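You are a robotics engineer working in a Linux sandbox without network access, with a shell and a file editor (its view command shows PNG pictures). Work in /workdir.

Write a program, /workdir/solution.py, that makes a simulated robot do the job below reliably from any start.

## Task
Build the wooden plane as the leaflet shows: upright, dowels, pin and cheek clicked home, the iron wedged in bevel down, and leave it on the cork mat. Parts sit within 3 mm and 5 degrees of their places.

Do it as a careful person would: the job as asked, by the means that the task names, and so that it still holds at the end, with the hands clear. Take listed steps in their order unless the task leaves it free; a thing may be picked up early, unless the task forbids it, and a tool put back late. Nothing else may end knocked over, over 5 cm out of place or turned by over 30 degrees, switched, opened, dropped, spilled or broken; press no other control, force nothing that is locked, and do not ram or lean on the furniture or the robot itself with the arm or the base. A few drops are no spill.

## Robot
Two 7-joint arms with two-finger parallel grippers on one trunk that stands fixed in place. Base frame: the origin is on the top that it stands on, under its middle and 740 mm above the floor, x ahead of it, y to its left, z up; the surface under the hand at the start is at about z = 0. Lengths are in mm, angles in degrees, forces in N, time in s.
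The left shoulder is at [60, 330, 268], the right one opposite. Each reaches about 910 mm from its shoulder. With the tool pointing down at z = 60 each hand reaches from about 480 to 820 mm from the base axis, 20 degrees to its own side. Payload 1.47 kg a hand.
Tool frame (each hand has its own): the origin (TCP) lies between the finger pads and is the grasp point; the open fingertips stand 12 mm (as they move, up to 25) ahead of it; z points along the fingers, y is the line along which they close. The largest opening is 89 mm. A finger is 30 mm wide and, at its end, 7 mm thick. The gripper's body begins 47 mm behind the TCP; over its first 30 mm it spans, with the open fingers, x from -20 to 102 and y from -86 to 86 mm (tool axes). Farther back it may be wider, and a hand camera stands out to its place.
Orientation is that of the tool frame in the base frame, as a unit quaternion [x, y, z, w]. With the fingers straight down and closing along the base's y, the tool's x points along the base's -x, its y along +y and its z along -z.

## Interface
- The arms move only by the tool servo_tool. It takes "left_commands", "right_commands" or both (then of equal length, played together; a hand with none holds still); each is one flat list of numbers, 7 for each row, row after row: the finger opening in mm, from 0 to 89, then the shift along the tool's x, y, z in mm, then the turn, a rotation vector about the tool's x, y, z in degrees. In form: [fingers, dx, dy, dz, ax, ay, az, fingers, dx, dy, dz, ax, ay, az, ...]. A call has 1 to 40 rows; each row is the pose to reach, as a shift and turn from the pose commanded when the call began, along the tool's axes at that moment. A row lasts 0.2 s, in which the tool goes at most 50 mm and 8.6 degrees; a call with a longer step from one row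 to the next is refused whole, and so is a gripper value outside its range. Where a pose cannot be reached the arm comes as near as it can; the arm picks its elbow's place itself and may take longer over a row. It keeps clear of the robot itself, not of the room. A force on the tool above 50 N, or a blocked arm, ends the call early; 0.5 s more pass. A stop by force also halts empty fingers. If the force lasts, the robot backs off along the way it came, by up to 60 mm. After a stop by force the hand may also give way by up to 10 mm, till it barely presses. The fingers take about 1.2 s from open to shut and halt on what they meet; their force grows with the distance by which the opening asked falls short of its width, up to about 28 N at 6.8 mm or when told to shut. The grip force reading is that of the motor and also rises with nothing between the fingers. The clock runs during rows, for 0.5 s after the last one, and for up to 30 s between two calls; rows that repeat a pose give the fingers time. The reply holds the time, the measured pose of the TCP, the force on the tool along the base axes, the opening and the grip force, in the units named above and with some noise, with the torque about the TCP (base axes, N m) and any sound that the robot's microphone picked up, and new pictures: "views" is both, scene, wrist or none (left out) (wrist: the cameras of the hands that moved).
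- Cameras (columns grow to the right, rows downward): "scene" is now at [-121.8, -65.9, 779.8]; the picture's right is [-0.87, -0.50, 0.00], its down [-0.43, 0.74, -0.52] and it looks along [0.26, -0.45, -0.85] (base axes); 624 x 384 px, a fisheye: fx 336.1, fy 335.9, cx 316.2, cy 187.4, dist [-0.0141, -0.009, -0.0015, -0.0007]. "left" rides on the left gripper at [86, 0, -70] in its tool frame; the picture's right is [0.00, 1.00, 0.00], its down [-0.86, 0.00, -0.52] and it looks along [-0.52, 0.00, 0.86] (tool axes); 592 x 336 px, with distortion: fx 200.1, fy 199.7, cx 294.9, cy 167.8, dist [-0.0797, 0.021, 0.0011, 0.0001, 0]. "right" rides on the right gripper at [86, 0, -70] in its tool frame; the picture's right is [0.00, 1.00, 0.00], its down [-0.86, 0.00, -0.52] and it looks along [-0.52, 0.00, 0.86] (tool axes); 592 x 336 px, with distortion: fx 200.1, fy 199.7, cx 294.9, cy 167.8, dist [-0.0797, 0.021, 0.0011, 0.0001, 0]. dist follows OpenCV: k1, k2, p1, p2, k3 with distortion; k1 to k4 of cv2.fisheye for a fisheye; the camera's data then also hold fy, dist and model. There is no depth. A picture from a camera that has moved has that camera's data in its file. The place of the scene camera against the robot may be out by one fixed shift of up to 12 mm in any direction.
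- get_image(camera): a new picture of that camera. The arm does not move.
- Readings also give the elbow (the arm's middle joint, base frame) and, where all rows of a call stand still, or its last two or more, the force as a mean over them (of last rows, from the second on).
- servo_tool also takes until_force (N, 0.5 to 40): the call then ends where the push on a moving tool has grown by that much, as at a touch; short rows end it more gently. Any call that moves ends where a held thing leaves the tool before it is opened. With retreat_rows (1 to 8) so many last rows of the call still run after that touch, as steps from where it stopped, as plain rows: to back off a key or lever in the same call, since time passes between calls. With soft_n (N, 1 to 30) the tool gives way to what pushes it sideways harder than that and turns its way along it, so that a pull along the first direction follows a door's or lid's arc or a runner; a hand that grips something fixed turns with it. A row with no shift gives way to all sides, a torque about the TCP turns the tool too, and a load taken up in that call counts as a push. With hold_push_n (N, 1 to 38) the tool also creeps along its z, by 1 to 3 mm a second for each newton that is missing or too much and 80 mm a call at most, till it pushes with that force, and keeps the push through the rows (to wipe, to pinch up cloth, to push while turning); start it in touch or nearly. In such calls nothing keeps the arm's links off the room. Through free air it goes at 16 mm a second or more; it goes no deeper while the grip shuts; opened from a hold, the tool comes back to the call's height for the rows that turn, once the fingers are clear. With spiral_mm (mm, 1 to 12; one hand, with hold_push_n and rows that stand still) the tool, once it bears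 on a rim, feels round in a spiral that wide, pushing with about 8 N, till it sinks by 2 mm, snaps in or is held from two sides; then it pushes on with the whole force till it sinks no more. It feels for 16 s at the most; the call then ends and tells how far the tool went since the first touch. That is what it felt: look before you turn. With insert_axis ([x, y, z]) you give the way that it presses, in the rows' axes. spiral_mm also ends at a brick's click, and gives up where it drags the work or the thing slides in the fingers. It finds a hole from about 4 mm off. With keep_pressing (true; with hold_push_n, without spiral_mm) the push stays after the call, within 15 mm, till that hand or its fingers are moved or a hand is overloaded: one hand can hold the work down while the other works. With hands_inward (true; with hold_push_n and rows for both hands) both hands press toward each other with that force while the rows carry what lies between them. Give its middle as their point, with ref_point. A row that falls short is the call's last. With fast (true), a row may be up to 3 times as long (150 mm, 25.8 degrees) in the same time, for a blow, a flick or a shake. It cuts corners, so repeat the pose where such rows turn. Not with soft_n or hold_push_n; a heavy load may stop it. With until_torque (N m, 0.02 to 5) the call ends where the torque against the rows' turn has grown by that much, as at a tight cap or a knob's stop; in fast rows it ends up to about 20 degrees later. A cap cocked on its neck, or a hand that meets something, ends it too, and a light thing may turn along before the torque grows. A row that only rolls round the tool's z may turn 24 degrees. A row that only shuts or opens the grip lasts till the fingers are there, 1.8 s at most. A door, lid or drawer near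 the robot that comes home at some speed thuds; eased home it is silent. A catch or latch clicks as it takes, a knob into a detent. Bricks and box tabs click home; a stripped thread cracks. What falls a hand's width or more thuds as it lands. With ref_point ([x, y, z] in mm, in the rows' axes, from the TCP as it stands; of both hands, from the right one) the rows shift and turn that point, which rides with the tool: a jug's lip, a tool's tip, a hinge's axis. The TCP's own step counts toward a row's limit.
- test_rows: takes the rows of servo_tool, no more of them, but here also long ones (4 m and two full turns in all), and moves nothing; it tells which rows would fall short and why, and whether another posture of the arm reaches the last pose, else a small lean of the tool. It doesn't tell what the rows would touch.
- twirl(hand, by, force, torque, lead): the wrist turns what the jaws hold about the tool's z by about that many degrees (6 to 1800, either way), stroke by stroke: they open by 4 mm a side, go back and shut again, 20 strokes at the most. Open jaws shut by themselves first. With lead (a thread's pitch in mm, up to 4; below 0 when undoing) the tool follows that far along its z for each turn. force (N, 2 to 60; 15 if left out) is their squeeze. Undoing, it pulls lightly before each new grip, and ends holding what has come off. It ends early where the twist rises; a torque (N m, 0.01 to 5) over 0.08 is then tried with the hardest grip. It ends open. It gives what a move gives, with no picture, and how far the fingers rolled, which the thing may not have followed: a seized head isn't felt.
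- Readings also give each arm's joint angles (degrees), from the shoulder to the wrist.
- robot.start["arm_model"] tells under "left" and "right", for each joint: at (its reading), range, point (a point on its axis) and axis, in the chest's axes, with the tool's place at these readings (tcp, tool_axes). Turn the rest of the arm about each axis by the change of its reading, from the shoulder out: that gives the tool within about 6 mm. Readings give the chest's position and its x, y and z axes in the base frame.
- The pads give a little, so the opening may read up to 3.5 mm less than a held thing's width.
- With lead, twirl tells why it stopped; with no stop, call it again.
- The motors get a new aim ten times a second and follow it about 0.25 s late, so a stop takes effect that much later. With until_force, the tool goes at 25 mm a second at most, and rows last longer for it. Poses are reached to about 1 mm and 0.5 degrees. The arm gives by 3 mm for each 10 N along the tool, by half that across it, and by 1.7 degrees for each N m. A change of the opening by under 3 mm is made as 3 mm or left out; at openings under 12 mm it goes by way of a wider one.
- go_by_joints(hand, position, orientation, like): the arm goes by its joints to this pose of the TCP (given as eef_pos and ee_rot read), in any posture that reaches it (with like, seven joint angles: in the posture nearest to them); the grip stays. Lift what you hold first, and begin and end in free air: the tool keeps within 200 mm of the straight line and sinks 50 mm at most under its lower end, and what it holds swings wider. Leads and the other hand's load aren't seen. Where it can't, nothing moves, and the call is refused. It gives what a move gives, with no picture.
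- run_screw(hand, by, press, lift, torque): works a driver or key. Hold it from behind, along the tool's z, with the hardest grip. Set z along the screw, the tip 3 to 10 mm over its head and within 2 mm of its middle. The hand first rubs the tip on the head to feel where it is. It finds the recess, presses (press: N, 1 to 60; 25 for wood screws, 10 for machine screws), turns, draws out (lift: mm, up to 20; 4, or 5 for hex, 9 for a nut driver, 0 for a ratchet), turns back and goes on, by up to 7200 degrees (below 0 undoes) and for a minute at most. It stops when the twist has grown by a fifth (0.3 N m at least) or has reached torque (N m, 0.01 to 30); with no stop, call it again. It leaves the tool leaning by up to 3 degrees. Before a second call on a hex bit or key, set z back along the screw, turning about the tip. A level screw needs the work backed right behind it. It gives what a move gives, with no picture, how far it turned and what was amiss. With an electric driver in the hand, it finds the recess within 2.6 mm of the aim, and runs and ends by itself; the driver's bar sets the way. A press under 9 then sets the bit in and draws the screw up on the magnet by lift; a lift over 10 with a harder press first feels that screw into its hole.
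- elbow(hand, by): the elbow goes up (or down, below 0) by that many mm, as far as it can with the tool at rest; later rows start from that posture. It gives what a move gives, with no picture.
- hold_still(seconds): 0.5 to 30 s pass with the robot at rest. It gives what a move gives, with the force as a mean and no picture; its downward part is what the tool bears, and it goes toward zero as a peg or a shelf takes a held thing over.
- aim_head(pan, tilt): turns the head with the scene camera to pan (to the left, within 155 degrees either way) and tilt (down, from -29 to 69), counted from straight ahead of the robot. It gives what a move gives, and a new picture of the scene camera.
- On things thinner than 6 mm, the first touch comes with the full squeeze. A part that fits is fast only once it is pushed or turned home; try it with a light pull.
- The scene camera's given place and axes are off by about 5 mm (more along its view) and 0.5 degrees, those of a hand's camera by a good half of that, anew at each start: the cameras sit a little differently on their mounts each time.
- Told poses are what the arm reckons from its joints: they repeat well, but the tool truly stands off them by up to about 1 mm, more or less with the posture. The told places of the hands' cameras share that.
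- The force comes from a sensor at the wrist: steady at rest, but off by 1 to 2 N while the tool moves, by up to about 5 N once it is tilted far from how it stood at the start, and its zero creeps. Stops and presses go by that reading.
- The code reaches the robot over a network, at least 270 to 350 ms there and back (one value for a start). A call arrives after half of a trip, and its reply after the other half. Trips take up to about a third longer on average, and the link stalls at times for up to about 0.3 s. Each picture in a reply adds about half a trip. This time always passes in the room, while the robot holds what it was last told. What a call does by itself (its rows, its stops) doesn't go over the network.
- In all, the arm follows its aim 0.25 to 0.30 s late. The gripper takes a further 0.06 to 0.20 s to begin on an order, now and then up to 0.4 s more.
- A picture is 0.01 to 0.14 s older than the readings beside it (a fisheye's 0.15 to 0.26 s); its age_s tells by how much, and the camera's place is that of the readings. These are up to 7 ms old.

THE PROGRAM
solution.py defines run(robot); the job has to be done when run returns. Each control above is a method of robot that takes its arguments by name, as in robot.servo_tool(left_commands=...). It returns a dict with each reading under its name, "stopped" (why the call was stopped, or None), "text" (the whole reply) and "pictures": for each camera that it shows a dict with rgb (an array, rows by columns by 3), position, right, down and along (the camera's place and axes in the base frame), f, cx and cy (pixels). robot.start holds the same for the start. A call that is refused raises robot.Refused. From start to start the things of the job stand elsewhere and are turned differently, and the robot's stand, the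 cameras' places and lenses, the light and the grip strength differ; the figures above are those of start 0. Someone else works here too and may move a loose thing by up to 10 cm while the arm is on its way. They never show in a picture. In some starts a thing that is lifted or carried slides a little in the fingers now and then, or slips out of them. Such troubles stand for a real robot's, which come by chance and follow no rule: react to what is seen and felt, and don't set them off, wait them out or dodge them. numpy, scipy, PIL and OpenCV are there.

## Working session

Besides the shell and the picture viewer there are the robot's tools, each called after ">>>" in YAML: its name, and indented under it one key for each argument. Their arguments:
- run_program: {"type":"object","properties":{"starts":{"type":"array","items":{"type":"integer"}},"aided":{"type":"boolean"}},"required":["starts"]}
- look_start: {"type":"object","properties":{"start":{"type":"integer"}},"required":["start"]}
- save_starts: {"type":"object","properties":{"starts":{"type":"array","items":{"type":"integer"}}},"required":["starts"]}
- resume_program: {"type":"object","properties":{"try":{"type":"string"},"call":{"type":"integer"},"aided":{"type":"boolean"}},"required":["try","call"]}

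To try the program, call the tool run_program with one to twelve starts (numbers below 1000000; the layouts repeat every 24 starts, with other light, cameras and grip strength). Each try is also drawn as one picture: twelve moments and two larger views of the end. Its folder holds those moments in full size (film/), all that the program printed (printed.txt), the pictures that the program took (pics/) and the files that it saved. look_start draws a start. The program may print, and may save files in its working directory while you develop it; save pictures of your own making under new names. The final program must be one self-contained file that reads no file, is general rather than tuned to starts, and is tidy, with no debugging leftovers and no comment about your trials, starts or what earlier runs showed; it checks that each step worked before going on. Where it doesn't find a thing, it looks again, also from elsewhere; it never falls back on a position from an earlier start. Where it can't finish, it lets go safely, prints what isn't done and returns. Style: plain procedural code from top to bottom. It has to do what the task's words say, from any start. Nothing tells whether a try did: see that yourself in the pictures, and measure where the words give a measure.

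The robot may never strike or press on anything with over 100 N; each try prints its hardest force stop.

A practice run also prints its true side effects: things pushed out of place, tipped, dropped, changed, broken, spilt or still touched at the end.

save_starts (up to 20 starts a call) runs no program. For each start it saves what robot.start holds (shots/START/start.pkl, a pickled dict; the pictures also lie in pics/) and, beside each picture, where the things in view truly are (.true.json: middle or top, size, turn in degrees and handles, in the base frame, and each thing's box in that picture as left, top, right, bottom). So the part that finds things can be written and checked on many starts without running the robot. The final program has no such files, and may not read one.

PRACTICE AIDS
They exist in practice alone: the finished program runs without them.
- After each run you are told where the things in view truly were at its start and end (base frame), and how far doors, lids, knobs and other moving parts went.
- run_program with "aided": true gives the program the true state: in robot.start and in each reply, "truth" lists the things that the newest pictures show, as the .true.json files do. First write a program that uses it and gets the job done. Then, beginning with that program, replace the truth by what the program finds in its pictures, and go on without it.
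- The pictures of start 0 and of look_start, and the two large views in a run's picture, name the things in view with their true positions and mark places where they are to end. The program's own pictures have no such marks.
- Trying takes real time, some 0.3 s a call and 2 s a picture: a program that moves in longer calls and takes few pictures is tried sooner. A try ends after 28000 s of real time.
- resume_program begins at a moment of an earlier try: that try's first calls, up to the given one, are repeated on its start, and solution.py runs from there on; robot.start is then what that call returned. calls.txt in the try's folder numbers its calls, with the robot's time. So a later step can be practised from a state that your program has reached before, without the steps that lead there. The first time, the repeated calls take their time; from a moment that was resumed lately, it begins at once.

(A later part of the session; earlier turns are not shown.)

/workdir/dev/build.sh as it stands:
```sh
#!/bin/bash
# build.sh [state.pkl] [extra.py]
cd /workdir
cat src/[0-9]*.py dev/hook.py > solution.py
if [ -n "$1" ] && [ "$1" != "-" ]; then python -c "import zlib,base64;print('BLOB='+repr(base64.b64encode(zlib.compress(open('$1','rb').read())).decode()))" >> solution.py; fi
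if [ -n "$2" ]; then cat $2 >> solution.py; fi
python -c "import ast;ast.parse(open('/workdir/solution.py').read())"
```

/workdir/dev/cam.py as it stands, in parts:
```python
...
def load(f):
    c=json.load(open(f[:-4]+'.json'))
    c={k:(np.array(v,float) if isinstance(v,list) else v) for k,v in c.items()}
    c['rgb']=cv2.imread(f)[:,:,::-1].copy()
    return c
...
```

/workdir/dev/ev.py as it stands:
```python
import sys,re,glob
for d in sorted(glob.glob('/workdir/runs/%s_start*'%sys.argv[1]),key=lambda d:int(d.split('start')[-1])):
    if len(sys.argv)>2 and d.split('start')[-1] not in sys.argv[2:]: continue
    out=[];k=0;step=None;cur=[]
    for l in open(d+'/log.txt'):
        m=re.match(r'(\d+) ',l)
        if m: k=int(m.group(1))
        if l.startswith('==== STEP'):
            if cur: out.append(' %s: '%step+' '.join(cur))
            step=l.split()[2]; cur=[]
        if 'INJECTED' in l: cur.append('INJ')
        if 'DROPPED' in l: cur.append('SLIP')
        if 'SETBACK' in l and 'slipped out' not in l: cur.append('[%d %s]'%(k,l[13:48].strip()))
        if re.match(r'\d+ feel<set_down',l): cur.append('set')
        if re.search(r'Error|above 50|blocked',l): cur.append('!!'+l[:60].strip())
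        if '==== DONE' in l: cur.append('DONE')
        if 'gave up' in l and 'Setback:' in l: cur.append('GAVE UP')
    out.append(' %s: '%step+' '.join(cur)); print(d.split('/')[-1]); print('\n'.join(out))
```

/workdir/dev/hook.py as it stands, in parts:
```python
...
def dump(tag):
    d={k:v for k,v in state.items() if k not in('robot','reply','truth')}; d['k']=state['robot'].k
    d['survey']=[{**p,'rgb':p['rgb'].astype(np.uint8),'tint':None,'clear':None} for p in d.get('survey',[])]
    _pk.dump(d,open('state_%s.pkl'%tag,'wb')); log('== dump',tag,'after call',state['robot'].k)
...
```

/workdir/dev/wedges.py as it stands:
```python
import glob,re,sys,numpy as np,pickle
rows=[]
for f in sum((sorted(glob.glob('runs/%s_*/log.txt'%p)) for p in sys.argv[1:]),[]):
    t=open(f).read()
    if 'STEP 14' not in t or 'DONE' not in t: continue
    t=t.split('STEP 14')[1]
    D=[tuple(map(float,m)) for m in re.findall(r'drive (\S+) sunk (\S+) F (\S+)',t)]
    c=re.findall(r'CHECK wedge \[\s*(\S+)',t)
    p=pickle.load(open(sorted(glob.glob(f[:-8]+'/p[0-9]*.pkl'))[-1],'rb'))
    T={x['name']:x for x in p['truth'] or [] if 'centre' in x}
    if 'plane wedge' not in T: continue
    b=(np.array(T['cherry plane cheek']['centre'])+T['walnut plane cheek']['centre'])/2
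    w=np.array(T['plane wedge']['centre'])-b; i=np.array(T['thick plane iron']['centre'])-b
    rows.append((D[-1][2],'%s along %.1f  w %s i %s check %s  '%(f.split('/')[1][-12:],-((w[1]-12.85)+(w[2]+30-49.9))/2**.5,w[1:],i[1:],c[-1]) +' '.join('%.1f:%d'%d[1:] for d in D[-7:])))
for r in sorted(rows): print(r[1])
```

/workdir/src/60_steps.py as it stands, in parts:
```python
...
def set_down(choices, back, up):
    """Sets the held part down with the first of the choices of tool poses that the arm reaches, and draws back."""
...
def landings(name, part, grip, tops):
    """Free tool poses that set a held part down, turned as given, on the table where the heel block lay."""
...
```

```bash
cd /workdir; grep -n -E "STEP|SETBACK|DROPPED|tumbled|level|costs|dump" runs/055_start147/log.txt | sed -n '/STEP 7/,/STEP 9/p' | cut -c1-200 | head -90
```

```text
248:==== STEP 7 fit the heel block
249:   costs [12.51  6.48 11.39  6.53  7.39 17.54  6.95 20.66]
253:   costs [0.]
259:   costs [13.4   6.73  9.95  7.12  7.63 18.43  7.63 19.64]
268:   DROPPED [ 264.9 -246.6  125. ]
269:==== SETBACK the part slipped out of the fingers
272:== dump set07_0 after call 207
282:      tumbled heel [ 188.82 -163.93   30.3 ] yaw -79 tilt 89 share 0.69 ERR [20.46  6.07] -0.5
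289:      tumbled heel [ 188.77 -165.6    30.76] yaw -80 tilt 89 share 0.69 ERR [20.25  4.24] -1.0
290:   costs [ 4.54  4.63  3.99  4.08  1.66 35.18  2.26 31.02 36.03  2.78 31.88  3.38  6.85 47.57  7.8  51.05 48.23  5.15 51.74  5.75  9.23 20.68  9.82 22.91 15.56  7.54 20.4   8.14]
297:   costs [ 0.34  0.65  0.93  1.21  1.49  1.78  2.15  2.41  2.69  2.96  5.37  3.65  3.95  4.24  4.52  4.79  5.07 23.79  5.74  6.04  6.32 83.09  6.94  7.23  7.51  7.79  8.14  8.41  8.69]
316:      tumbled heel [ 194.33 -131.92   20.33] yaw -144 tilt 1 share 0.77 ERR [-0.01 -0.07] -0.1
317:      level [ 129.47 -143.42    0.  ] 0.77
318:   costs [ 2.09 11.19  0.74 11.62  5.42  9.12]
322:   costs [0.]
328:   costs [ 2.06 11.17  0.74 11.59  5.38  9.16]
351:== dump 07 after call 280
352:==== STEP 8 fit the toe block
353:   costs [ 54.44  49.34  72.94 207.77  45.98  22.85 208.33  25.39]
358:   costs [0.]
365:   costs [ 34.71  60.81  63.07 257.98  61.92   7.91 258.69  31.58]
375:   DROPPED [  38.8 -130.9  125.2]
376:==== SETBACK the part slipped out of the fingers
379:== dump set08_0 after call 300
390:      tumbled toe [ 52.51 -65.68  22.85] yaw 0 tilt 89 share 0.85 ERR [  1.29 -18.67] -2.1
391:   costs [58.82 59.13 58.47 60.88 60.95 59.14 31.68 62.76 62.7  32.22 35.59 66.96]
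392:   costs [ 33.02   0.69  11.66  33.37  63.35   1.98   7.84  82.53  82.47   8.43  57.61 103.47]
399:   costs []
400:   costs []
401:==== SETBACK there is no room to set the fallen part down
404:== dump set08_1 after call 319
418:      tumbled toe [ 51.59 -65.72  23.28] yaw 0 tilt 89 share 0.84 ERR [  1.35 -18.73] -1.6
419:   costs [58.16 58.46 57.79 60.22 60.29 58.46 31.59 62.16 62.11 32.13 35.41 66.31]
420:   costs [ 33.16  10.73  33.16  63.14   1.81   7.77  81.86  81.8    8.35  63.96 103.42]
427:   costs []
428:   costs []
429:==== SETBACK there is no room to set the fallen part down
432:== dump set08_2 after call 341
448:      tumbled toe [ 52.22 -65.74  23.26] yaw 0 tilt 89 share 0.85 ERR [  1.19 -18.74] -1.4
449:   costs [59.23 59.52 58.39 61.72 61.79 59.06 31.87 63.96 63.9  32.4  35.72 68.4 ]
450:   costs [ 33.06  10.53  32.39  62.37   7.26  80.91  80.85   7.86  49.5  101.74]
459:   costs []
460:   costs []
461:==== SETBACK there is no room to set the fallen part down
464:== dump set08_3 after call 366
481:      tumbled toe [ 23.3  -94.02  20.45] yaw -82 tilt 2 share 0.91 ERR [ 0.83 -0.74] -0.7
482:      level [-10.84 -31.79   0.  ] 0.85
483:   costs [29.97  6.73 19.32]
488:   costs [0.]
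497:   costs [30.43  6.59 18.26]
524:== dump 08 after call 416
525:==== STEP 9 put on the walnut cheek
```

```bash
cd /workdir; sed -n 80,140p dev/hook.py; ls dev; ls /tmp/*.py; ls runs/055_start147 | head -40
```

```text
                    action(*args); break
                except (Setback,robot.Refused) as e:
                    log('==== SETBACK',e); look(); watch_all(); dump('set%02d_%d'%(k,state['tries']))
            else: raise Setback('gave up')
            if k>=0: dump('%02d'%k)
        log('==== DONE'); withdraw(); look()
    except Exception:
        log('==== FAILED',traceback.format_exc()); look()
build.sh
cam.py
ev.py
ev.sh
final.sh
hook.py
inject.py
irons.py
kin.py
lg.py
lib0.py
mont.py
off.py
pm.py
rods.py
shares.py
slides.py
sum.py
upr.py
wedges.py
/tmp/a.py
/tmp/b.py
/tmp/col.py
/tmp/drop_test.py
/tmp/drop_test2.py
/tmp/ed.py
/tmp/gap.py
/tmp/k.py
/tmp/main.py
/tmp/mv.py
/tmp/peck_test.py
/tmp/t.py
/tmp/t1.py
/tmp/t2.py
/tmp/t3.py
/tmp/t4.py
/tmp/t5.py
/tmp/t6.py
/tmp/t7.py
/tmp/t8.py
/tmp/v.py
/tmp/wedge_test.py
/tmp/x.py
calls.txt
film
film.png
log.txt
p001.pkl
p002.pkl
p003.pkl
p004.pkl
p005.pkl
p006.pkl
p007.pkl
p008.pkl
p009.pkl
p010.pkl
p011.pkl
p012.pkl
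p013.pkl
p014.pkl
p015.pkl
p016.pkl
p017.pkl
p018.pkl
p019.pkl
p020.pkl
p021.pkl
p022.pkl
p023.pkl
p024.pkl
p025.pkl
p026.pkl
p027.pkl
p028.pkl
p029.pkl
p030.pkl
p031.pkl
p032.pkl
p033.pkl
p034.pkl
p035.pkl
p036.pkl
```

```bash
cd /workdir; python - <<'E'
import glob
f=glob.glob('src/60_steps*')[0]
t=open(f).read()
old='''        if axis == 1 and pose[2, 2] > 0:
            set_down([[home @ grip for home in homes], landings(name, np.eye(4), grip, tops)], 0, 65)
'''
new='''        face_up = [[home @ grip for home in homes], landings(name, np.eye(4), grip, tops)]
        if axis == 1 and any(face_up):
            set_down(face_up, 0, 65)
'''
assert old in t
t=t.replace(old,new)
open(f,'w').write(t)
E
cat /tmp/x.py; cat dev/inject.py; python - <<'E'
import pickle
d=pickle.load(open('/workdir/runs/055_start147/state_set08_0.pkl','rb'))
print(d['step'],d['k'])
E
```

```text
# test rig: opens the fingers at a random moment of a carry
_rng=np.random.default_rng()
_follow=follow; _grasp=grasp
def grasp(*a):
    g=_grasp(*a)
    import sys
    state['fuse']=None
    if state['step'] in DROPS and state['step'] not in state.setdefault('dropped steps',[]) and sys._getframe(1).f_code.co_name!='pick_up':
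        state['dropped steps'].append(state['step'])
        if _rng.random()<CHANCE: state['fuse']=int(_rng.integers(*DROPS[state['step']]))
    return g
def follow(poses,rest=1,**options):
    if state['held'] and state.get('fuse') is not None and not options:
        poses=list(poses)
        if len(poses)>state['fuse']:
            k=min(state['fuse'],34); state['fuse']=None; w=state['held']['width']
            tail=(poses[k:k+2]+[poses[min(k+1,len(poses)-1)]]*3)[:5]
            rows=rows_for(poses[:k],state['aim'],state['opening'])+rows_for(tail[:3],state['aim'],w+12)+rows_for(tail[3:],state['aim'],state['opening'])
            take_in(state['robot'].servo_tool(right_commands=rows)); state['let go'],state['held']=state['tool'],None
            log('   INJECTED DROP',state['tool'][:3,3]); raise Setback('the part slipped out of the fingers')
        state['fuse']-=len(poses)
    return _follow(poses,rest,**options)
DROPS={3:(8,24),5:(8,22),6:(8,22),7:(7,28),8:(7,32),9:(7,32),13:(8,30),14:(8,30)}; CHANCE=0.6; TRIES=6

# test rig: opens the fingers at a random moment of a carry
_rng=np.random.default_rng()
_follow=follow; _grasp=grasp
def grasp(*a):
    g=_grasp(*a)
    import sys
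    state['fuse']=None
    if state['step'] in DROPS and state['step'] not in state.setdefault('dropped steps',[]) and sys._getframe(1).f_code.co_name!='pick_up':
        state['dropped steps'].append(state['step'])
        if _rng.random()<CHANCE: state['fuse']=int(_rng.integers(*DROPS[state['step']]))
    return g
def follow(poses,rest=1,**options):
    if state['held'] and state.get('fuse') is not None and not options:
        poses=list(poses)
        if len(poses)>state['fuse']:
            k=min(state['fuse'],34); state['fuse']=None; w=state['held']['width']
            tail=(poses[k:k+2]+[poses[min(k+1,len(poses)-1)]]*3)[:5]
            rows=rows_for(poses[:k],state['aim'],state['opening'])+rows_for(tail[:3],state['aim'],w+12)+rows_for(tail[3:],state['aim'],state['opening'])
            take_in(state['robot'].servo_tool(right_commands=rows)); state['let go'],state['held']=state['tool'],None
            log('   INJECTED DROP',state['tool'][:3,3]); raise Setback('the part slipped out of the fingers')
        state['fuse']-=len(poses)
    return _follow(poses,rest,**options)
8 300
```

```bash
cd /workdir; cat > dev/res.sh <<'E'
#!/bin/bash
# res.sh NNN start tag LAST [extra python]
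cd /workdir
python - "$@" <<'P'
import pickle,sys
n,s,tag,last=sys.argv[1:5]
d=pickle.load(open('runs/%s_start%s/state_%s.pkl'%(n,s,tag),'rb'))
x='LAST=%s\n'%last
if tag.startswith('set'):
    d['step']-=1; x+='FIRST_TRY=%d\n'%(int(tag.split('_')[1])+1)
pickle.dump(d,open('/tmp/st.pkl','wb')); open('/tmp/x2.py','w').write(x+'\n'.join(sys.argv[5:])+'\n')
print('resume try %s_start%s call %d'%(n,s,d['k']))
P
dev/build.sh /tmp/st.pkl /tmp/x2.py
E
chmod +x dev/res.sh; dev/res.sh 055 147 set08_0 8
```

```text
resume try 055_start147 call 300
```

>>> resume_program:
  try: "055_start147"
  call: 300
  aided: true

```text
start 147: the program ran to its end; ended at 820 s after 69 calls; force stops 0; side effects: none; picture: runs/056_start147/film.png
truly, at the start (base frame, mm): cork mat top [165.0, -330.0, 4.0], turned -90.0 degrees; cherry plane cheek middle [184.0, -338.0, 9.0], turned -82.0 degrees; heel block middle [149.0, -89.0, 20.0], turned -97.0 degrees; toe block middle [37.0, -136.0, 20.0], turned -85.0 degrees; thick plane iron middle [263.0, -568.0, 18.0], turned -116.0 degrees; plane wedge middle [200.0, -537.0, 21.0], turned -116.0 degrees; plane dowel middle [330.0, -11.0, 36.0], turned -104.0 degrees; plane dowel middle [322.0, -44.0, 36.0], turned -104.0 degrees; plane dowel middle [305.0, -110.0, 36.0], turned -104.0 degrees; plane dowel middle [297.0, -143.0, 36.0], turned -104.0 degrees; brass cross pin middle [313.0, -77.0, 36.0], turned -104.0 degrees; walnut plane cheek middle [62.0, -617.0, 5.0], turned -71.0 degrees; dowel block middle [313.0, -77.0, 12.0], turned -104.0 degrees; ribbed rest middle [232.0, -552.0, 8.0], turned -116.0 degrees; raised panel middle [225.0, 108.0, 9.0], turned -90.0 degrees; wooden plane leaflet middle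 [499.0, -374.0, 133.0], turned -94.0 degrees
truly, at the end (base frame, mm): cork mat top [165.0, -330.0, 4.0], turned -90.0 degrees; cherry plane cheek middle [269.0, -337.0, 9.0], turned -90.0 degrees; heel block middle [269.0, -299.0, 33.0], turned -90.0 degrees; toe block middle [269.0, -398.0, 33.0], turned -90.0 degrees; thick plane iron middle [263.0, -568.0, 18.0], turned -116.0 degrees; plane wedge middle [200.0, -537.0, 21.0], turned -116.0 degrees; plane dowel middle [267.0, -265.0, 35.0], turned -89.0 degrees; plane dowel middle [259.0, -311.0, 35.0], turned -89.0 degrees; plane dowel middle [257.0, -391.0, 35.0], turned -90.0 degrees; plane dowel middle [273.0, -413.0, 35.0], turned -90.0 degrees; brass cross pin middle [278.0, -343.0, 35.0], turned -90.0 degrees; walnut plane cheek middle [62.0, -617.0, 5.0], turned -71.0 degrees; wooden plane leaflet middle [499.0, -374.0, 133.0], turned -94.0 degrees; ribbed rest middle [232.0, -552.0, 8.0], turned -116.0 degrees; dowel block middle [316.0, -77.0, 12.0], turned -103.0 degrees; panelled door leaflet middle [479.0, 420.0, 133.0], turned -90.0 degrees
```

```bash
cd /workdir; grep -n -E "STEP|SETBACK|DROPPED|tumbled|level|costs|dump|DONE" runs/056_start147/log.txt | cut -c1-160 | head -40; dev/build.sh
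```

```text
1:==== STEP 8 fit the toe block
13:      tumbled toe [ 22.45 -99.23  21.12] yaw -88 tilt 4 share 0.88 ERR [ 0.22 -2.62] -0.9
14:      level [ -4.82 -33.18   0.  ] 0.78
15:   costs [ 65.67   2.41  65.87  51.14  77.6   37.83 326.33  28.58  54.69 328.17 405.12  48.3 ]
21:   costs []
22:   costs [ 0.16  0.38  0.61  0.97  1.35  2.16  4.09  5.2   5.6   5.82  5.55  4.25  3.74  3.96  4.21  4.59  4.97  5.36  5.75  6.4   7.86  6.71  6.91  7.12  7.
40:      tumbled toe [ 177.94 -119.16   19.02] yaw 0 tilt 3 share 0.82 ERR [-0.32 -2.3 ] -0.7
41:      level [ 112.18 -143.24    0.  ] 0.81
42:   costs [5.68 1.28 5.68 1.8  1.68 7.52 1.98 7.74]
46:   costs [0.]
52:   costs [5.7  1.22 5.81 1.8  1.62 7.53 1.98 7.87]
75:== dump 08 after call 363
76:==== DONE
```

>>> run_program:
  starts: [156,157,158,159,160,161,162,163,164,165,166,167]
  aided: true

```text
start 156: the program ran to its end; ended at 1095 s after 544 calls; force stops 0; side effects: none; picture: runs/057_start156/film.png
truly, at the start (base frame, mm): cork mat top [165.0, -330.0, 4.0], turned -90.0 degrees; cherry plane cheek middle [200.0, -341.0, 9.0], turned -84.0 degrees; heel block middle [159.0, -123.0, 20.0], turned -84.0 degrees; toe block middle [1.0, -148.0, 20.0], turned -110.0 degrees; walnut plane cheek middle [21.0, -584.0, 5.0], turned -76.0 degrees; wooden plane leaflet middle [461.0, -220.0, 133.0], turned -77.0 degrees; dowel block middle [237.0, -106.0, 12.0], turned -93.0 degrees; raised panel middle [225.0, 108.0, 9.0], turned -90.0 degrees; raised panel middle [225.0, 200.0, 9.0], turned -90.0 degrees; turned door knob middle [65.0, 86.0, 32.0], turned -90.0 degrees; door peg middle [84.0, 126.0, 24.0], turned -90.0 degrees; door peg middle [84.0, 164.0, 24.0], turned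 -90.0 degrees; peg block middle [65.0, 145.0, 13.0], turned -90.0 degrees; door peg middle [46.0, 126.0, 24.0], turned -90.0 degrees; door peg middle [84.0, 202.0, 24.0], turned -90.0 degrees; door peg middle [46.0, 164.0, 24.0], turned -90.0 degrees
truly, at the end (base frame, mm): cork mat top [165.0, -330.0, 4.0], turned -90.0 degrees; cherry plane cheek middle [276.0, -335.0, 30.0], turned -89.0 degrees; heel block middle [251.0, -298.0, 30.0], turned -89.0 degrees; toe block middle [252.0, -397.0, 30.0], turned -89.0 degrees; thick plane iron middle [250.0, -315.0, 47.0], turned -89.0 degrees; plane wedge middle [251.0, -323.0, 50.0], turned -89.0 degrees; brass cross pin middle [250.0, -342.0, 39.0], turned -89.0 degrees; walnut plane cheek middle [226.0, -336.0, 30.0], turned -89.0 degrees; wooden plane leaflet middle [461.0, -220.0, 133.0], turned -77.0 degrees; dowel block middle [238.0, -106.0, 12.0], turned -93.0 degrees; ribbed rest middle [192.0, -551.0, 8.0], turned -73.0 degrees; panelled door leaflet middle [479.0, 420.0, 133.0], turned -90.0 degrees; raised panel middle [225.0, 200.0, 9.0], turned -90.0 degrees; raised panel middle [225.0, 108.0, 9.0], turned -90.0 degrees

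start 157: the program ran to its end; ended at 750 s after 374 calls; force stops 0; side effects: none; picture: runs/057_start157/film.png
truly, at the start (base frame, mm): cork mat top [165.0, -330.0, 4.0], turned -90.0 degrees; cherry plane cheek middle [201.0, -338.0, 9.0], turned -90.0 degrees; heel block middle [191.0, -128.0, 20.0], turned -91.0 degrees; toe block middle [88.0, -105.0, 20.0], turned -75.0 degrees; thick plane iron middle [277.0, -573.0, 18.0], turned -111.0 degrees; plane wedge middle [212.0, -548.0, 21.0], turned -111.0 degrees; plane dowel middle [263.0, -23.0, 36.0], turned -84.0 degrees; plane dowel middle [266.0, -57.0, 36.0], turned -84.0 degrees; plane dowel middle [273.0, -125.0, 36.0], turned -84.0 degrees; plane dowel middle [276.0, -158.0, 36.0], turned -84.0 degrees; brass cross pin middle [270.0, -91.0, 36.0], turned -84.0 degrees; walnut plane cheek middle [4.0, -565.0, 5.0], turned -102.0 degrees; wooden plane leaflet middle [475.0, -253.0, 133.0], turned -90.0 degrees; dowel block middle [270.0, -91.0, 12.0], turned -84.0 degrees; ribbed rest middle [245.0, -561.0, 8.0], turned -111.0 degrees; raised panel middle [225.0, 108.0, 9.0], turned -90.0 degrees
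truly, at the end (base frame, mm): cork mat top [165.0, -330.0, 4.0], turned -90.0 degrees; cherry plane cheek middle [277.0, -334.0, 30.0], turned -90.0 degrees; heel block middle [253.0, -296.0, 30.0], turned -90.0 degrees; toe block middle [252.0, -395.0, 30.0], turned -90.0 degrees; thick plane iron middle [254.0, -313.0, 47.0], turned -90.0 degrees; plane wedge middle [253.0, -321.0, 50.0], turned -90.0 degrees; plane dowel middle [251.0, -262.0, 28.0], turned -90.0 degrees; plane dowel middle [251.0, -308.0, 20.0], turned -90.0 degrees; plane dowel middle [251.0, -388.0, 18.0], turned -90.0 degrees; plane dowel middle [251.0, -410.0, 34.0], turned -90.0 degrees; brass cross pin middle [251.0, -340.0, 39.0], turned -90.0 degrees; walnut plane cheek middle [228.0, -334.0, 30.0], turned -90.0 degrees; wooden plane leaflet middle [475.0, -253.0, 133.0], turned -90.0 degrees; ribbed rest middle [245.0, -561.0, 8.0], turned -111.0 degrees; dowel block middle [272.0, -91.0, 12.0], turned -85.0 degrees; panelled door leaflet middle [479.0, 420.0, 133.0], turned -90.0 degrees

start 158: the program ran to its end; ended at 751 s after 363 calls; force stops 0; side effects: none; picture: runs/057_start158/film.png
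truly, at the start (base frame, mm): cork mat top [165.0, -330.0, 4.0], turned -90.0 degrees; cherry plane cheek middle [187.0, -329.0, 9.0], turned -98.0 degrees; heel block middle [166.0, -74.0, 20.0], turned -69.0 degrees; toe block middle [31.0, -143.0, 20.0], turned -113.0 degrees; thick plane iron middle [219.0, -569.0, 18.0], turned -86.0 degrees; plane wedge middle [149.0, -574.0, 21.0], turned -86.0 degrees; plane dowel middle [263.0, -71.0, 36.0], turned -73.0 degrees; plane dowel middle [283.0, -136.0, 36.0], turned -73.0 degrees; plane dowel middle [293.0, -169.0, 36.0], turned -73.0 degrees; brass cross pin middle [273.0, -104.0, 36.0], turned -73.0 degrees; walnut plane cheek middle [38.0, -569.0, 5.0], turned -100.0 degrees; wooden plane leaflet middle [448.0, -228.0, 133.0], turned -88.0 degrees; dowel block middle [273.0, -104.0, 12.0], turned -73.0 degrees; ribbed rest middle [184.0, -571.0, 8.0], turned -86.0 degrees; raised panel middle [225.0, 108.0, 9.0], turned -90.0 degrees; raised panel middle [225.0, 200.0, 9.0], turned -90.0 degrees
truly, at the end (base frame, mm): cork mat top [165.0, -330.0, 4.0], turned -90.0 degrees; cherry plane cheek middle [276.0, -334.0, 30.0], turned -90.0 degrees; heel block middle [252.0, -296.0, 30.0], turned -91.0 degrees; toe block middle [251.0, -395.0, 30.0], turned -90.0 degrees; thick plane iron middle [253.0, -314.0, 47.0], turned -91.0 degrees; plane wedge middle [253.0, -321.0, 50.0], turned -91.0 degrees; brass cross pin middle [250.0, -341.0, 39.0], turned -90.0 degrees; walnut plane cheek middle [227.0, -334.0, 30.0], turned -90.0 degrees; wooden plane leaflet middle [448.0, -228.0, 133.0], turned -88.0 degrees; dowel block middle [271.0, -105.0, 12.0], turned -72.0 degrees; ribbed rest middle [184.0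, -571.0, 8.0], turned -86.0 degrees; panelled door leaflet middle [479.0, 420.0, 133.0], turned -90.0 degrees; raised panel middle [225.0, 200.0, 9.0], turned -90.0 degrees; raised panel middle [225.0, 108.0, 9.0], turned -90.0 degrees

start 159: the program ran to its end; ended at 693 s after 357 calls; force stops 0; side effects: none; picture: runs/057_start159/film.png
truly, at the start (base frame, mm): cork mat top [165.0, -330.0, 4.0], turned -90.0 degrees; cherry plane cheek middle [216.0, -337.0, 9.0], turned -91.0 degrees; heel block middle [156.0, -82.0, 20.0], turned -100.0 degrees; toe block middle [48.0, -126.0, 20.0], turned -64.0 degrees; thick plane iron middle [233.0, -602.0, 18.0], turned -119.0 degrees; plane wedge middle [171.0, -568.0, 21.0], turned -119.0 degrees; plane dowel middle [255.0, -1.0, 36.0], turned -90.0 degrees; plane dowel middle [255.0, -35.0, 36.0], turned -90.0 degrees; plane dowel middle [255.0, -103.0, 36.0], turned -90.0 degrees; plane dowel middle [255.0, -137.0, 36.0], turned -90.0 degrees; brass cross pin middle [255.0, -69.0, 36.0], turned -90.0 degrees; walnut plane cheek middle [-9.0, -564.0, 5.0], turned -86.0 degrees; ribbed rest middle [202.0, -585.0, 8.0], turned -119.0 degrees; wooden plane leaflet middle [468.0, -262.0, 133.0], turned -87.0 degrees; dowel block middle [255.0, -69.0, 12.0], turned -90.0 degrees; raised panel middle [225.0, 108.0, 9.0], turned -90.0 degrees
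truly, at the end (base frame, mm): cork mat top [165.0, -330.0, 4.0], turned -90.0 degrees; cherry plane cheek middle [277.0, -335.0, 30.0], turned -90.0 degrees; heel block middle [252.0, -297.0, 30.0], turned -90.0 degrees; toe block middle [252.0, -396.0, 30.0], turned -90.0 degrees; thick plane iron middle [253.0, -314.0, 47.0], turned -90.0 degrees; plane wedge middle [253.0, -322.0, 50.0], turned -90.0 degrees; brass cross pin middle [251.0, -342.0, 39.0], turned -90.0 degrees; walnut plane cheek middle [227.0, -335.0, 30.0], turned -90.0 degrees; wooden plane leaflet middle [468.0, -262.0, 133.0], turned -87.0 degrees; dowel block middle [255.0, -69.0, 12.0], turned -90.0 degrees; ribbed rest middle [202.0, -585.0, 8.0], turned -119.0 degrees; panelled door leaflet middle [479.0, 420.0, 133.0], turned -90.0 degrees; raised panel middle [225.0, 200.0, 9.0], turned -90.0 degrees; raised panel middle [225.0, 108.0, 9.0], turned -90.0 degrees

start 160: the program ran to its end; ended at 840 s after 395 calls; force stops 0; side effects: none; picture: runs/057_start160/film.png
truly, at the start (base frame, mm): cork mat top [165.0, -330.0, 4.0], turned -90.0 degrees; cherry plane cheek middle [213.0, -336.0, 9.0], turned -95.0 degrees; heel block middle [172.0, -92.0, 20.0], turned -78.0 degrees; toe block middle [39.0, -109.0, 20.0], turned -115.0 degrees; thick plane iron middle [229.0, -575.0, 18.0], turned -70.0 degrees; plane wedge middle [163.0, -598.0, 21.0], turned -70.0 degrees; plane dowel middle [261.0, -15.0, 36.0], turned -87.0 degrees; plane dowel middle [263.0, -49.0, 36.0], turned -87.0 degrees; plane dowel middle [267.0, -117.0, 36.0], turned -87.0 degrees; plane dowel middle [269.0, -151.0, 36.0], turned -87.0 degrees; brass cross pin middle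 [265.0, -83.0, 36.0], turned -87.0 degrees; walnut plane cheek middle [8.0, -561.0, 5.0], turned -79.0 degrees; dowel block middle [265.0, -83.0, 12.0], turned -87.0 degrees; wooden plane leaflet middle [444.0, -347.0, 133.0], turned -85.0 degrees; ribbed rest middle [196.0, -587.0, 8.0], turned -70.0 degrees; raised panel middle [225.0, 108.0, 9.0], turned -90.0 degrees
truly, at the end (base frame, mm): cork mat top [165.0, -330.0, 4.0], turned -90.0 degrees; cherry plane cheek middle [276.0, -334.0, 30.0], turned -89.0 degrees; heel block middle [251.0, -297.0, 30.0], turned -89.0 degrees; toe block middle [252.0, -396.0, 30.0], turned -89.0 degrees; thick plane iron middle [251.0, -314.0, 47.0], turned -89.0 degrees; plane wedge middle [251.0, -322.0, 49.0], turned -89.0 degrees; brass cross pin middle [250.0, -342.0, 39.0], turned -89.0 degrees; walnut plane cheek middle [227.0, -335.0, 30.0], turned -89.0 degrees; wooden plane leaflet middle [444.0, -347.0, 133.0], turned -85.0 degrees; dowel block middle [267.0, -83.0, 12.0], turned -85.0 degrees; ribbed rest middle [196.0, -587.0, 8.0], turned -70.0 degrees; panelled door leaflet middle [479.0, 420.0, 133.0], turned -90.0 degrees; raised panel middle [225.0, 200.0, 9.0], turned -90.0 degrees; raised panel middle [225.0, 108.0, 9.0], turned -90.0 degrees

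start 161: the program ran to its end; ended at 705 s after 361 calls; force stops 0; side effects: none; picture: runs/057_start161/film.png
truly, at the start (base frame, mm): cork mat top [165.0, -330.0, 4.0], turned -90.0 degrees; cherry plane cheek middle [176.0, -333.0, 9.0], turned -91.0 degrees; heel block middle [151.0, -97.0, 20.0], turned -85.0 degrees; toe block middle [50.0, -145.0, 20.0], turned -71.0 degrees; thick plane iron middle [254.0, -583.0, 18.0], turned -86.0 degrees; plane wedge middle [184.0, -587.0, 21.0], turned -86.0 degrees; plane dowel middle [290.0, -5.0, 36.0], turned -94.0 degrees; plane dowel middle [288.0, -39.0, 36.0], turned -94.0 degrees; plane dowel middle [283.0, -106.0, 36.0], turned -94.0 degrees; plane dowel middle [281.0, -140.0, 36.0], turned -94.0 degrees; brass cross pin middle [286.0, -73.0, 36.0], turned -94.0 degrees; walnut plane cheek middle [95.0, -604.0, 5.0], turned -90.0 degrees; ribbed rest middle [219.0, -585.0, 8.0], turned -86.0 degrees; dowel block middle [286.0, -73.0, 12.0], turned -94.0 degrees; wooden plane leaflet middle [465.0, -400.0, 133.0], turned -105.0 degrees; raised panel middle [225.0, 108.0, 9.0], turned -90.0 degrees
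truly, at the end (base frame, mm): cork mat top [165.0, -330.0, 4.0], turned -90.0 degrees; cherry plane cheek middle [279.0, -336.0, 30.0], turned -91.0 degrees; heel block middle [254.0, -298.0, 30.0], turned -91.0 degrees; toe block middle [253.0, -397.0, 30.0], turned -91.0 degrees; thick plane iron middle [254.0, -316.0, 47.0], turned -91.0 degrees; plane wedge middle [255.0, -323.0, 50.0], turned -91.0 degrees; brass cross pin middle [252.0, -343.0, 39.0], turned -91.0 degrees; walnut plane cheek middle [229.0, -336.0, 30.0], turned -91.0 degrees; wooden plane leaflet middle [465.0, -400.0, 133.0], turned -105.0 degrees; dowel block middle [285.0, -73.0, 12.0], turned -94.0 degrees; ribbed rest middle [219.0, -585.0, 8.0], turned -86.0 degrees; panelled door leaflet middle [479.0, 420.0, 133.0], turned -90.0 degrees; raised panel middle [225.0, 200.0, 9.0], turned -90.0 degrees; raised panel middle [225.0, 108.0, 9.0], turned -90.0 degrees

start 162: the program ran to its end; ended at 750 s after 364 calls; force stops 0; side effects: none; picture: runs/057_start162/film.png
truly, at the start (base frame, mm): cork mat top [165.0, -330.0, 4.0], turned -90.0 degrees; cherry plane cheek middle [217.0, -320.0, 9.0], turned -86.0 degrees; heel block middle [145.0, -77.0, 20.0], turned -97.0 degrees; toe block middle [4.0, -153.0, 20.0], turned -106.0 degrees; thick plane iron middle [266.0, -576.0, 18.0], turned -67.0 degrees; plane wedge middle [202.0, -604.0, 21.0], turned -67.0 degrees; plane dowel middle [238.0, -40.0, 36.0], turned -83.0 degrees; plane dowel middle [242.0, -74.0, 36.0], turned -83.0 degrees; plane dowel middle [250.0, -141.0, 36.0], turned -83.0 degrees; plane dowel middle [255.0, -175.0, 36.0], turned -83.0 degrees; brass cross pin middle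 [246.0, -107.0, 36.0], turned -83.0 degrees; walnut plane cheek middle [64.0, -616.0, 5.0], turned -72.0 degrees; wooden plane leaflet middle [476.0, -197.0, 133.0], turned -87.0 degrees; ribbed rest middle [234.0, -590.0, 8.0], turned -67.0 degrees; dowel block middle [246.0, -107.0, 12.0], turned -83.0 degrees; raised panel middle [225.0, 108.0, 9.0], turned -90.0 degrees
truly, at the end (base frame, mm): cork mat top [165.0, -330.0, 4.0], turned -90.0 degrees; cherry plane cheek middle [277.0, -334.0, 30.0], turned -90.0 degrees; heel block middle [253.0, -296.0, 30.0], turned -90.0 degrees; toe block middle [252.0, -395.0, 30.0], turned -90.0 degrees; thick plane iron middle [252.0, -314.0, 47.0], turned -90.0 degrees; plane wedge middle [252.0, -321.0, 50.0], turned -90.0 degrees; brass cross pin middle [251.0, -341.0, 39.0], turned -90.0 degrees; walnut plane cheek middle [228.0, -334.0, 30.0], turned -90.0 degrees; wooden plane leaflet middle [476.0, -197.0, 133.0], turned -87.0 degrees; dowel block middle [246.0, -108.0, 12.0], turned -82.0 degrees; ribbed rest middle [234.0, -590.0, 8.0], turned -67.0 degrees; panelled door leaflet middle [479.0, 420.0, 133.0], turned -90.0 degrees; raised panel middle [225.0, 200.0, 9.0], turned -90.0 degrees; raised panel middle [225.0, 108.0, 9.0], turned -90.0 degrees

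start 163: the program ran to its end; ended at 866 s after 426 calls; force stops 0; side effects: none; picture: runs/057_start163/film.png
truly, at the start (base frame, mm): cork mat top [165.0, -330.0, 4.0], turned -90.0 degrees; cherry plane cheek middle [204.0, -331.0, 9.0], turned -103.0 degrees; heel block middle [175.0, -110.0, 20.0], turned -68.0 degrees; toe block middle [57.0, -132.0, 20.0], turned -83.0 degrees; thick plane iron middle [267.0, -596.0, 18.0], turned -93.0 degrees; plane wedge middle [197.0, -593.0, 21.0], turned -93.0 degrees; plane dowel middle [269.0, -34.0, 36.0], turned -88.0 degrees; plane dowel middle [271.0, -68.0, 36.0], turned -88.0 degrees; plane dowel middle [273.0, -136.0, 36.0], turned -88.0 degrees; plane dowel middle [274.0, -170.0, 36.0], turned -88.0 degrees; brass cross pin middle [272.0, -102.0, 36.0], turned -88.0 degrees; walnut plane cheek middle [90.0, -577.0, 5.0], turned -83.0 degrees; dowel block middle [272.0, -102.0, 12.0], turned -88.0 degrees; wooden plane leaflet middle [456.0, -329.0, 133.0], turned -101.0 degrees; ribbed rest middle [232.0, -595.0, 8.0], turned -93.0 degrees; raised panel middle [225.0, 108.0, 9.0], turned -90.0 degrees
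truly, at the end (base frame, mm): cork mat top [165.0, -330.0, 4.0], turned -90.0 degrees; cherry plane cheek middle [277.0, -335.0, 30.0], turned -90.0 degrees; heel block middle [253.0, -297.0, 30.0], turned -90.0 degrees; toe block middle [252.0, -396.0, 30.0], turned -90.0 degrees; thick plane iron middle [252.0, -314.0, 47.0], turned -90.0 degrees; plane wedge middle [253.0, -322.0, 50.0], turned -90.0 degrees; brass cross pin middle [251.0, -342.0, 39.0], turned -90.0 degrees; walnut plane cheek middle [228.0, -335.0, 30.0], turned -90.0 degrees; wooden plane leaflet middle [456.0, -329.0, 133.0], turned -101.0 degrees; dowel block middle [272.0, -102.0, 12.0], turned -88.0 degrees; ribbed rest middle [232.0, -595.0, 8.0], turned -93.0 degrees; panelled door leaflet middle [479.0, 420.0, 133.0], turned -90.0 degrees; raised panel middle [225.0, 200.0, 9.0], turned -90.0 degrees; raised panel middle [225.0, 108.0, 9.0], turned -90.0 degrees

start 164: the program ran to its end; ended at 798 s after 408 calls; force stops 0; side effects: none; picture: runs/057_start164/film.png
truly, at the start (base frame, mm): cork mat top [165.0, -330.0, 4.0], turned -90.0 degrees; cherry plane cheek middle [223.0, -337.0, 9.0], turned -90.0 degrees; heel block middle [142.0, -88.0, 20.0], turned -80.0 degrees; toe block middle [46.0, -113.0, 20.0], turned -73.0 degrees; thick plane iron middle [240.0, -545.0, 18.0], turned -69.0 degrees; plane wedge middle [175.0, -570.0, 21.0], turned -69.0 degrees; plane dowel middle [218.0, 8.0, 36.0], turned -81.0 degrees; plane dowel middle [223.0, -26.0, 36.0], turned -81.0 degrees; plane dowel middle [234.0, -93.0, 36.0], turned -81.0 degrees; plane dowel middle [239.0, -126.0, 36.0], turned -81.0 degrees; brass cross pin middle [228.0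, -59.0, 36.0], turned -81.0 degrees; walnut plane cheek middle [6.0, -558.0, 5.0], turned -103.0 degrees; ribbed rest middle [208.0, -557.0, 8.0], turned -69.0 degrees; dowel block middle [228.0, -59.0, 12.0], turned -81.0 degrees; raised panel middle [225.0, 108.0, 9.0], turned -90.0 degrees; raised panel middle [225.0, 200.0, 9.0], turned -90.0 degrees
truly, at the end (base frame, mm): cork mat top [165.0, -330.0, 4.0], turned -90.0 degrees; cherry plane cheek middle [275.0, -336.0, 30.0], turned -90.0 degrees; heel block middle [250.0, -299.0, 30.0], turned -90.0 degrees; toe block middle [250.0, -398.0, 30.0], turned -90.0 degrees; thick plane iron middle [249.0, -317.0, 47.0], turned -90.0 degrees; plane wedge middle [250.0, -323.0, 51.0], turned -90.0 degrees; brass cross pin middle [249.0, -343.0, 39.0], turned -90.0 degrees; walnut plane cheek middle [225.0, -337.0, 30.0], turned -90.0 degrees; wooden plane leaflet middle [467.0, -374.0, 133.0], turned -106.0 degrees; ribbed rest middle [208.0, -557.0, 8.0], turned -69.0 degrees; dowel block middle [228.0, -59.0, 12.0], turned -81.0 degrees; panelled door leaflet middle [479.0, 420.0, 133.0], turned -90.0 degrees; raised panel middle [225.0, 200.0, 9.0], turned -90.0 degrees; raised panel middle [225.0, 108.0, 9.0], turned -90.0 degrees

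start 165: the program ran to its end; ended at 778 s after 389 calls; force stops 0; side effects: none; picture: runs/057_start165/film.png
truly, at the start (base frame, mm): cork mat top [165.0, -330.0, 4.0], turned -90.0 degrees; cherry plane cheek middle [178.0, -329.0, 9.0], turned -92.0 degrees; heel block middle [197.0, -131.0, 20.0], turned -91.0 degrees; toe block middle [70.0, -97.0, 20.0], turned -102.0 degrees; thick plane iron middle [254.0, -536.0, 18.0], turned -66.0 degrees; plane wedge middle [190.0, -565.0, 21.0], turned -66.0 degrees; plane dowel middle [265.0, -35.0, 36.0], turned -86.0 degrees; plane dowel middle [267.0, -69.0, 36.0], turned -86.0 degrees; plane dowel middle [272.0, -137.0, 36.0], turned -86.0 degrees; plane dowel middle [274.0, -171.0, 36.0], turned -86.0 degrees; brass cross pin middle [270.0, -103.0, 36.0], turned -86.0 degrees; walnut plane cheek middle [10.0, -573.0, 5.0], turned -98.0 degrees; dowel block middle [270.0, -103.0, 12.0], turned -86.0 degrees; wooden plane leaflet middle [433.0, -317.0, 133.0], turned -91.0 degrees; ribbed rest middle [222.0, -551.0, 8.0], turned -66.0 degrees; raised panel middle [225.0, 108.0, 9.0], turned -90.0 degrees
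truly, at the end (base frame, mm): cork mat top [165.0, -330.0, 4.0], turned -90.0 degrees; cherry plane cheek middle [277.0, -336.0, 30.0], turned -90.0 degrees; heel block middle [253.0, -298.0, 30.0], turned -90.0 degrees; toe block middle [253.0, -397.0, 30.0], turned -90.0 degrees; thick plane iron middle [253.0, -316.0, 47.0], turned -90.0 degrees; plane wedge middle [254.0, -323.0, 50.0], turned -89.0 degrees; plane dowel middle [251.0, -264.0, 28.0], turned -90.0 degrees; plane dowel middle [251.0, -310.0, 20.0], turned -90.0 degrees; plane dowel middle [252.0, -390.0, 18.0], turned -90.0 degrees; plane dowel middle [252.0, -412.0, 34.0], turned -90.0 degrees; brass cross pin middle [251.0, -343.0, 39.0], turned -90.0 degrees; walnut plane cheek middle [228.0, -336.0, 30.0], turned -90.0 degrees; wooden plane leaflet middle [433.0, -317.0, 133.0], turned -91.0 degrees; dowel block middle [271.0, -103.0, 12.0], turned -86.0 degrees; ribbed rest middle [222.0, -551.0, 8.0], turned -66.0 degrees; panelled door leaflet middle [479.0, 420.0, 133.0], turned -90.0 degrees

start 166: the program ran to its end; ended at 1018 s after 470 calls; force stops 0; side effects: none; picture: runs/057_start166/film.png
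truly, at the start (base frame, mm): cork mat top [165.0, -330.0, 4.0], turned -90.0 degrees; cherry plane cheek middle [187.0, -323.0, 9.0], turned -98.0 degrees; heel block middle [150.0, -118.0, 20.0], turned -75.0 degrees; toe block middle [20.0, -103.0, 20.0], turned -91.0 degrees; plane dowel middle [259.0, -146.0, 36.0], turned -90.0 degrees; plane dowel middle [259.0, -180.0, 36.0], turned -90.0 degrees; brass cross pin middle [258.0, -112.0, 36.0], turned -90.0 degrees; walnut plane cheek middle [41.0, -612.0, 5.0], turned -85.0 degrees; wooden plane leaflet middle [451.0, -292.0, 133.0], turned -96.0 degrees; dowel block middle [258.0, -112.0, 12.0], turned -90.0 degrees; ribbed rest middle [196.0, -546.0, 8.0], turned -92.0 degrees; raised panel middle [225.0, 108.0, 9.0], turned -90.0 degrees
truly, at the end (base frame, mm): cork mat top [165.0, -330.0, 4.0], turned -90.0 degrees; cherry plane cheek middle [279.0, -335.0, 30.0], turned -91.0 degrees; heel block middle [255.0, -297.0, 30.0], turned -91.0 degrees; toe block middle [253.0, -396.0, 30.0], turned -91.0 degrees; thick plane iron middle [255.0, -315.0, 47.0], turned -91.0 degrees; plane wedge middle [255.0, -322.0, 50.0], turned -91.0 degrees; brass cross pin middle [252.0, -342.0, 39.0], turned -91.0 degrees; walnut plane cheek middle [229.0, -335.0, 30.0], turned -91.0 degrees; wooden plane leaflet middle [451.0, -292.0, 133.0], turned -96.0 degrees; dowel block middle [258.0, -112.0, 12.0], turned -89.0 degrees; ribbed rest middle [196.0, -546.0, 8.0], turned -92.0 degrees; panelled door leaflet middle [479.0, 420.0, 133.0], turned -90.0 degrees; raised panel middle [225.0, 200.0, 9.0], turned -90.0 degrees; raised panel middle [225.0, 108.0, 9.0], turned -90.0 degrees

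start 167: the program ran to its end; ended at 766 s after 372 calls; force stops 0; side effects: none; picture: runs/057_start167/film.png
truly, at the start (base frame, mm): cork mat top [165.0, -330.0, 4.0], turned -90.0 degrees; cherry plane cheek middle [206.0, -334.0, 9.0], turned -70.0 degrees; heel block middle [174.0, -80.0, 20.0], turned -57.0 degrees; toe block middle [5.0, -154.0, 20.0], turned -85.0 degrees; thick plane iron middle [278.0, -521.0, 18.0], turned -78.0 degrees; plane wedge middle [209.0, -536.0, 21.0], turned -78.0 degrees; plane dowel middle [266.0, -28.0, 36.0], turned -90.0 degrees; plane dowel middle [266.0, -62.0, 36.0], turned -90.0 degrees; plane dowel middle [265.0, -130.0, 36.0], turned -90.0 degrees; plane dowel middle [265.0, -164.0, 36.0], turned -90.0 degrees; brass cross pin middle [265.0, -96.0, 36.0], turned -90.0 degrees; walnut plane cheek middle [88.0, -603.0, 5.0], turned -82.0 degrees; wooden plane leaflet middle [418.0, -220.0, 133.0], turned -87.0 degrees; dowel block middle [265.0, -96.0, 12.0], turned -90.0 degrees; ribbed rest middle [243.0, -529.0, 8.0], turned -78.0 degrees; raised panel middle [225.0, 108.0, 9.0], turned -90.0 degrees
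truly, at the end (base frame, mm): cork mat top [165.0, -330.0, 4.0], turned -90.0 degrees; cherry plane cheek middle [276.0, -337.0, 30.0], turned -91.0 degrees; heel block middle [252.0, -299.0, 30.0], turned -91.0 degrees; toe block middle [250.0, -398.0, 30.0], turned -91.0 degrees; thick plane iron middle [251.0, -316.0, 47.0], turned -91.0 degrees; plane wedge middle [251.0, -324.0, 49.0], turned -91.0 degrees; plane dowel middle [251.0, -264.0, 28.0], turned -91.0 degrees; plane dowel middle [250.0, -310.0, 20.0], turned 89.0 degrees; plane dowel middle [249.0, -391.0, 18.0], turned -91.0 degrees; plane dowel middle [249.0, -413.0, 34.0], turned 89.0 degrees; brass cross pin middle [250.0, -343.0, 39.0], turned -91.0 degrees; walnut plane cheek middle [227.0, -336.0, 30.0], turned -91.0 degrees; wooden plane leaflet middle [418.0, -220.0, 133.0], turned -87.0 degrees; ribbed rest middle [243.0, -529.0, 8.0], turned -78.0 degrees; dowel block middle [262.0, -96.0, 12.0], turned -90.0 degrees; panelled door leaflet middle [479.0, 420.0, 133.0], turned -90.0 degrees
```

```bash
cd /workdir; python dev/ev.py 057 2>&1 | cut -c1-260; python dev/wedges.py 057 | cut -c1-120; python dev/ev.py 049 | cut -c1-200
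```

```text
057_start156
 1: [32 the fingers did not close on the pa]
 8: [297 the part has slid in the fingers]
 14: DONE
057_start157
 14: DONE
057_start158
 14: DONE
057_start159
 14: DONE
057_start160
 14: DONE
057_start161
 14: DONE
057_start162
 14: DONE
057_start163
 7: [181 the fingers did not close on the pa]
 13: SLIP
 14: DONE
057_start164
 7: [180 the fingers did not close on the pa]
 14: DONE
057_start165
 14: DONE
057_start166
 8: [257 the part did not find its way in] set
 14: DONE
057_start167
 14: DONE
057_start159 along -0.2  w [13. 20.] i [21. 17.] check 4.01  -0.8:5 0.8:4 1.5:7 1.6:10 1.5:14 1.6:20 1.7:24
057_start157 along -0.2  w [13. 20.] i [21. 17.] check 3.44  -0.7:3 0.1:5 0.4:7 0.6:13 0.6:17 0.7:22 0.8:26
057_start162 along -0.2  w [13. 20.] i [20. 17.] check 2.92  -0.3:3 0.6:6 0.9:7 1.1:12 1.2:17 1.2:21 1.3:26
057_start166 along -0.2  w [13. 20.] i [20. 17.] check 2.33  -0.1:5 0.4:6 0.6:11 0.7:15 0.7:18 0.9:23 0.9:26
057_start156 along 0.2  w [12.5 20. ] i [20.5 17. ] check 3.88  -0.6:5 0.3:8 0.6:9 0.8:13 0.9:18 1.0:22 1.0:27
057_start163 along -0.2  w [13. 20.] i [21. 17.] check 2.74  0.2:4 0.5:6 0.9:10 1.0:14 1.0:18 1.1:22 1.1:27
057_start165 along -0.2  w [13. 20.] i [20. 17.] check 3.41  -0.6:6 -0.2:8 0.1:9 0.3:13 0.4:17 0.5:22 0.6:27
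057_start160 along 0.9  w [12.5 19. ] i [20.5 17. ] check 3.99  0.5:7 1.0:8 1.2:13 1.2:18 1.3:19 1.3:22 1.4:27
057_start164 along -1.2  w [13.5 21. ] i [19.5 17. ] check 4.56  -0.3:3 0.1:4 0.3:10 0.4:14 0.5:19 0.5:23 0.6:28
057_start158 along -0.2  w [13. 20.] i [20. 17.] check 2.86  -0.3:5 0.0:5 0.4:7 0.5:15 0.5:15 0.6:23 0.8:28
057_start161 along -0.2  w [13. 20.] i [20. 17.] check 4.13  -0.6:6 0.4:6 0.6:10 0.7:15 1.1:20 1.1:25 1.2:29
057_start167 along 0.9  w [12.5 19. ] i [20.5 17. ] check 5.67  0.2:8 0.4:9 1.0:11 1.2:17 1.4:22 1.4:22 1.5:30Traceback (most recent call last):
  File "/workdir/dev/ev.py", line 5, in <module>
    for l in open(d+'/log.txt'):
             ~~~~^^^^^^^^^^^^^^
FileNotFoundError: [Errno 2] No such file or directory: '/workdir/runs/049_start120/log.txt'
```

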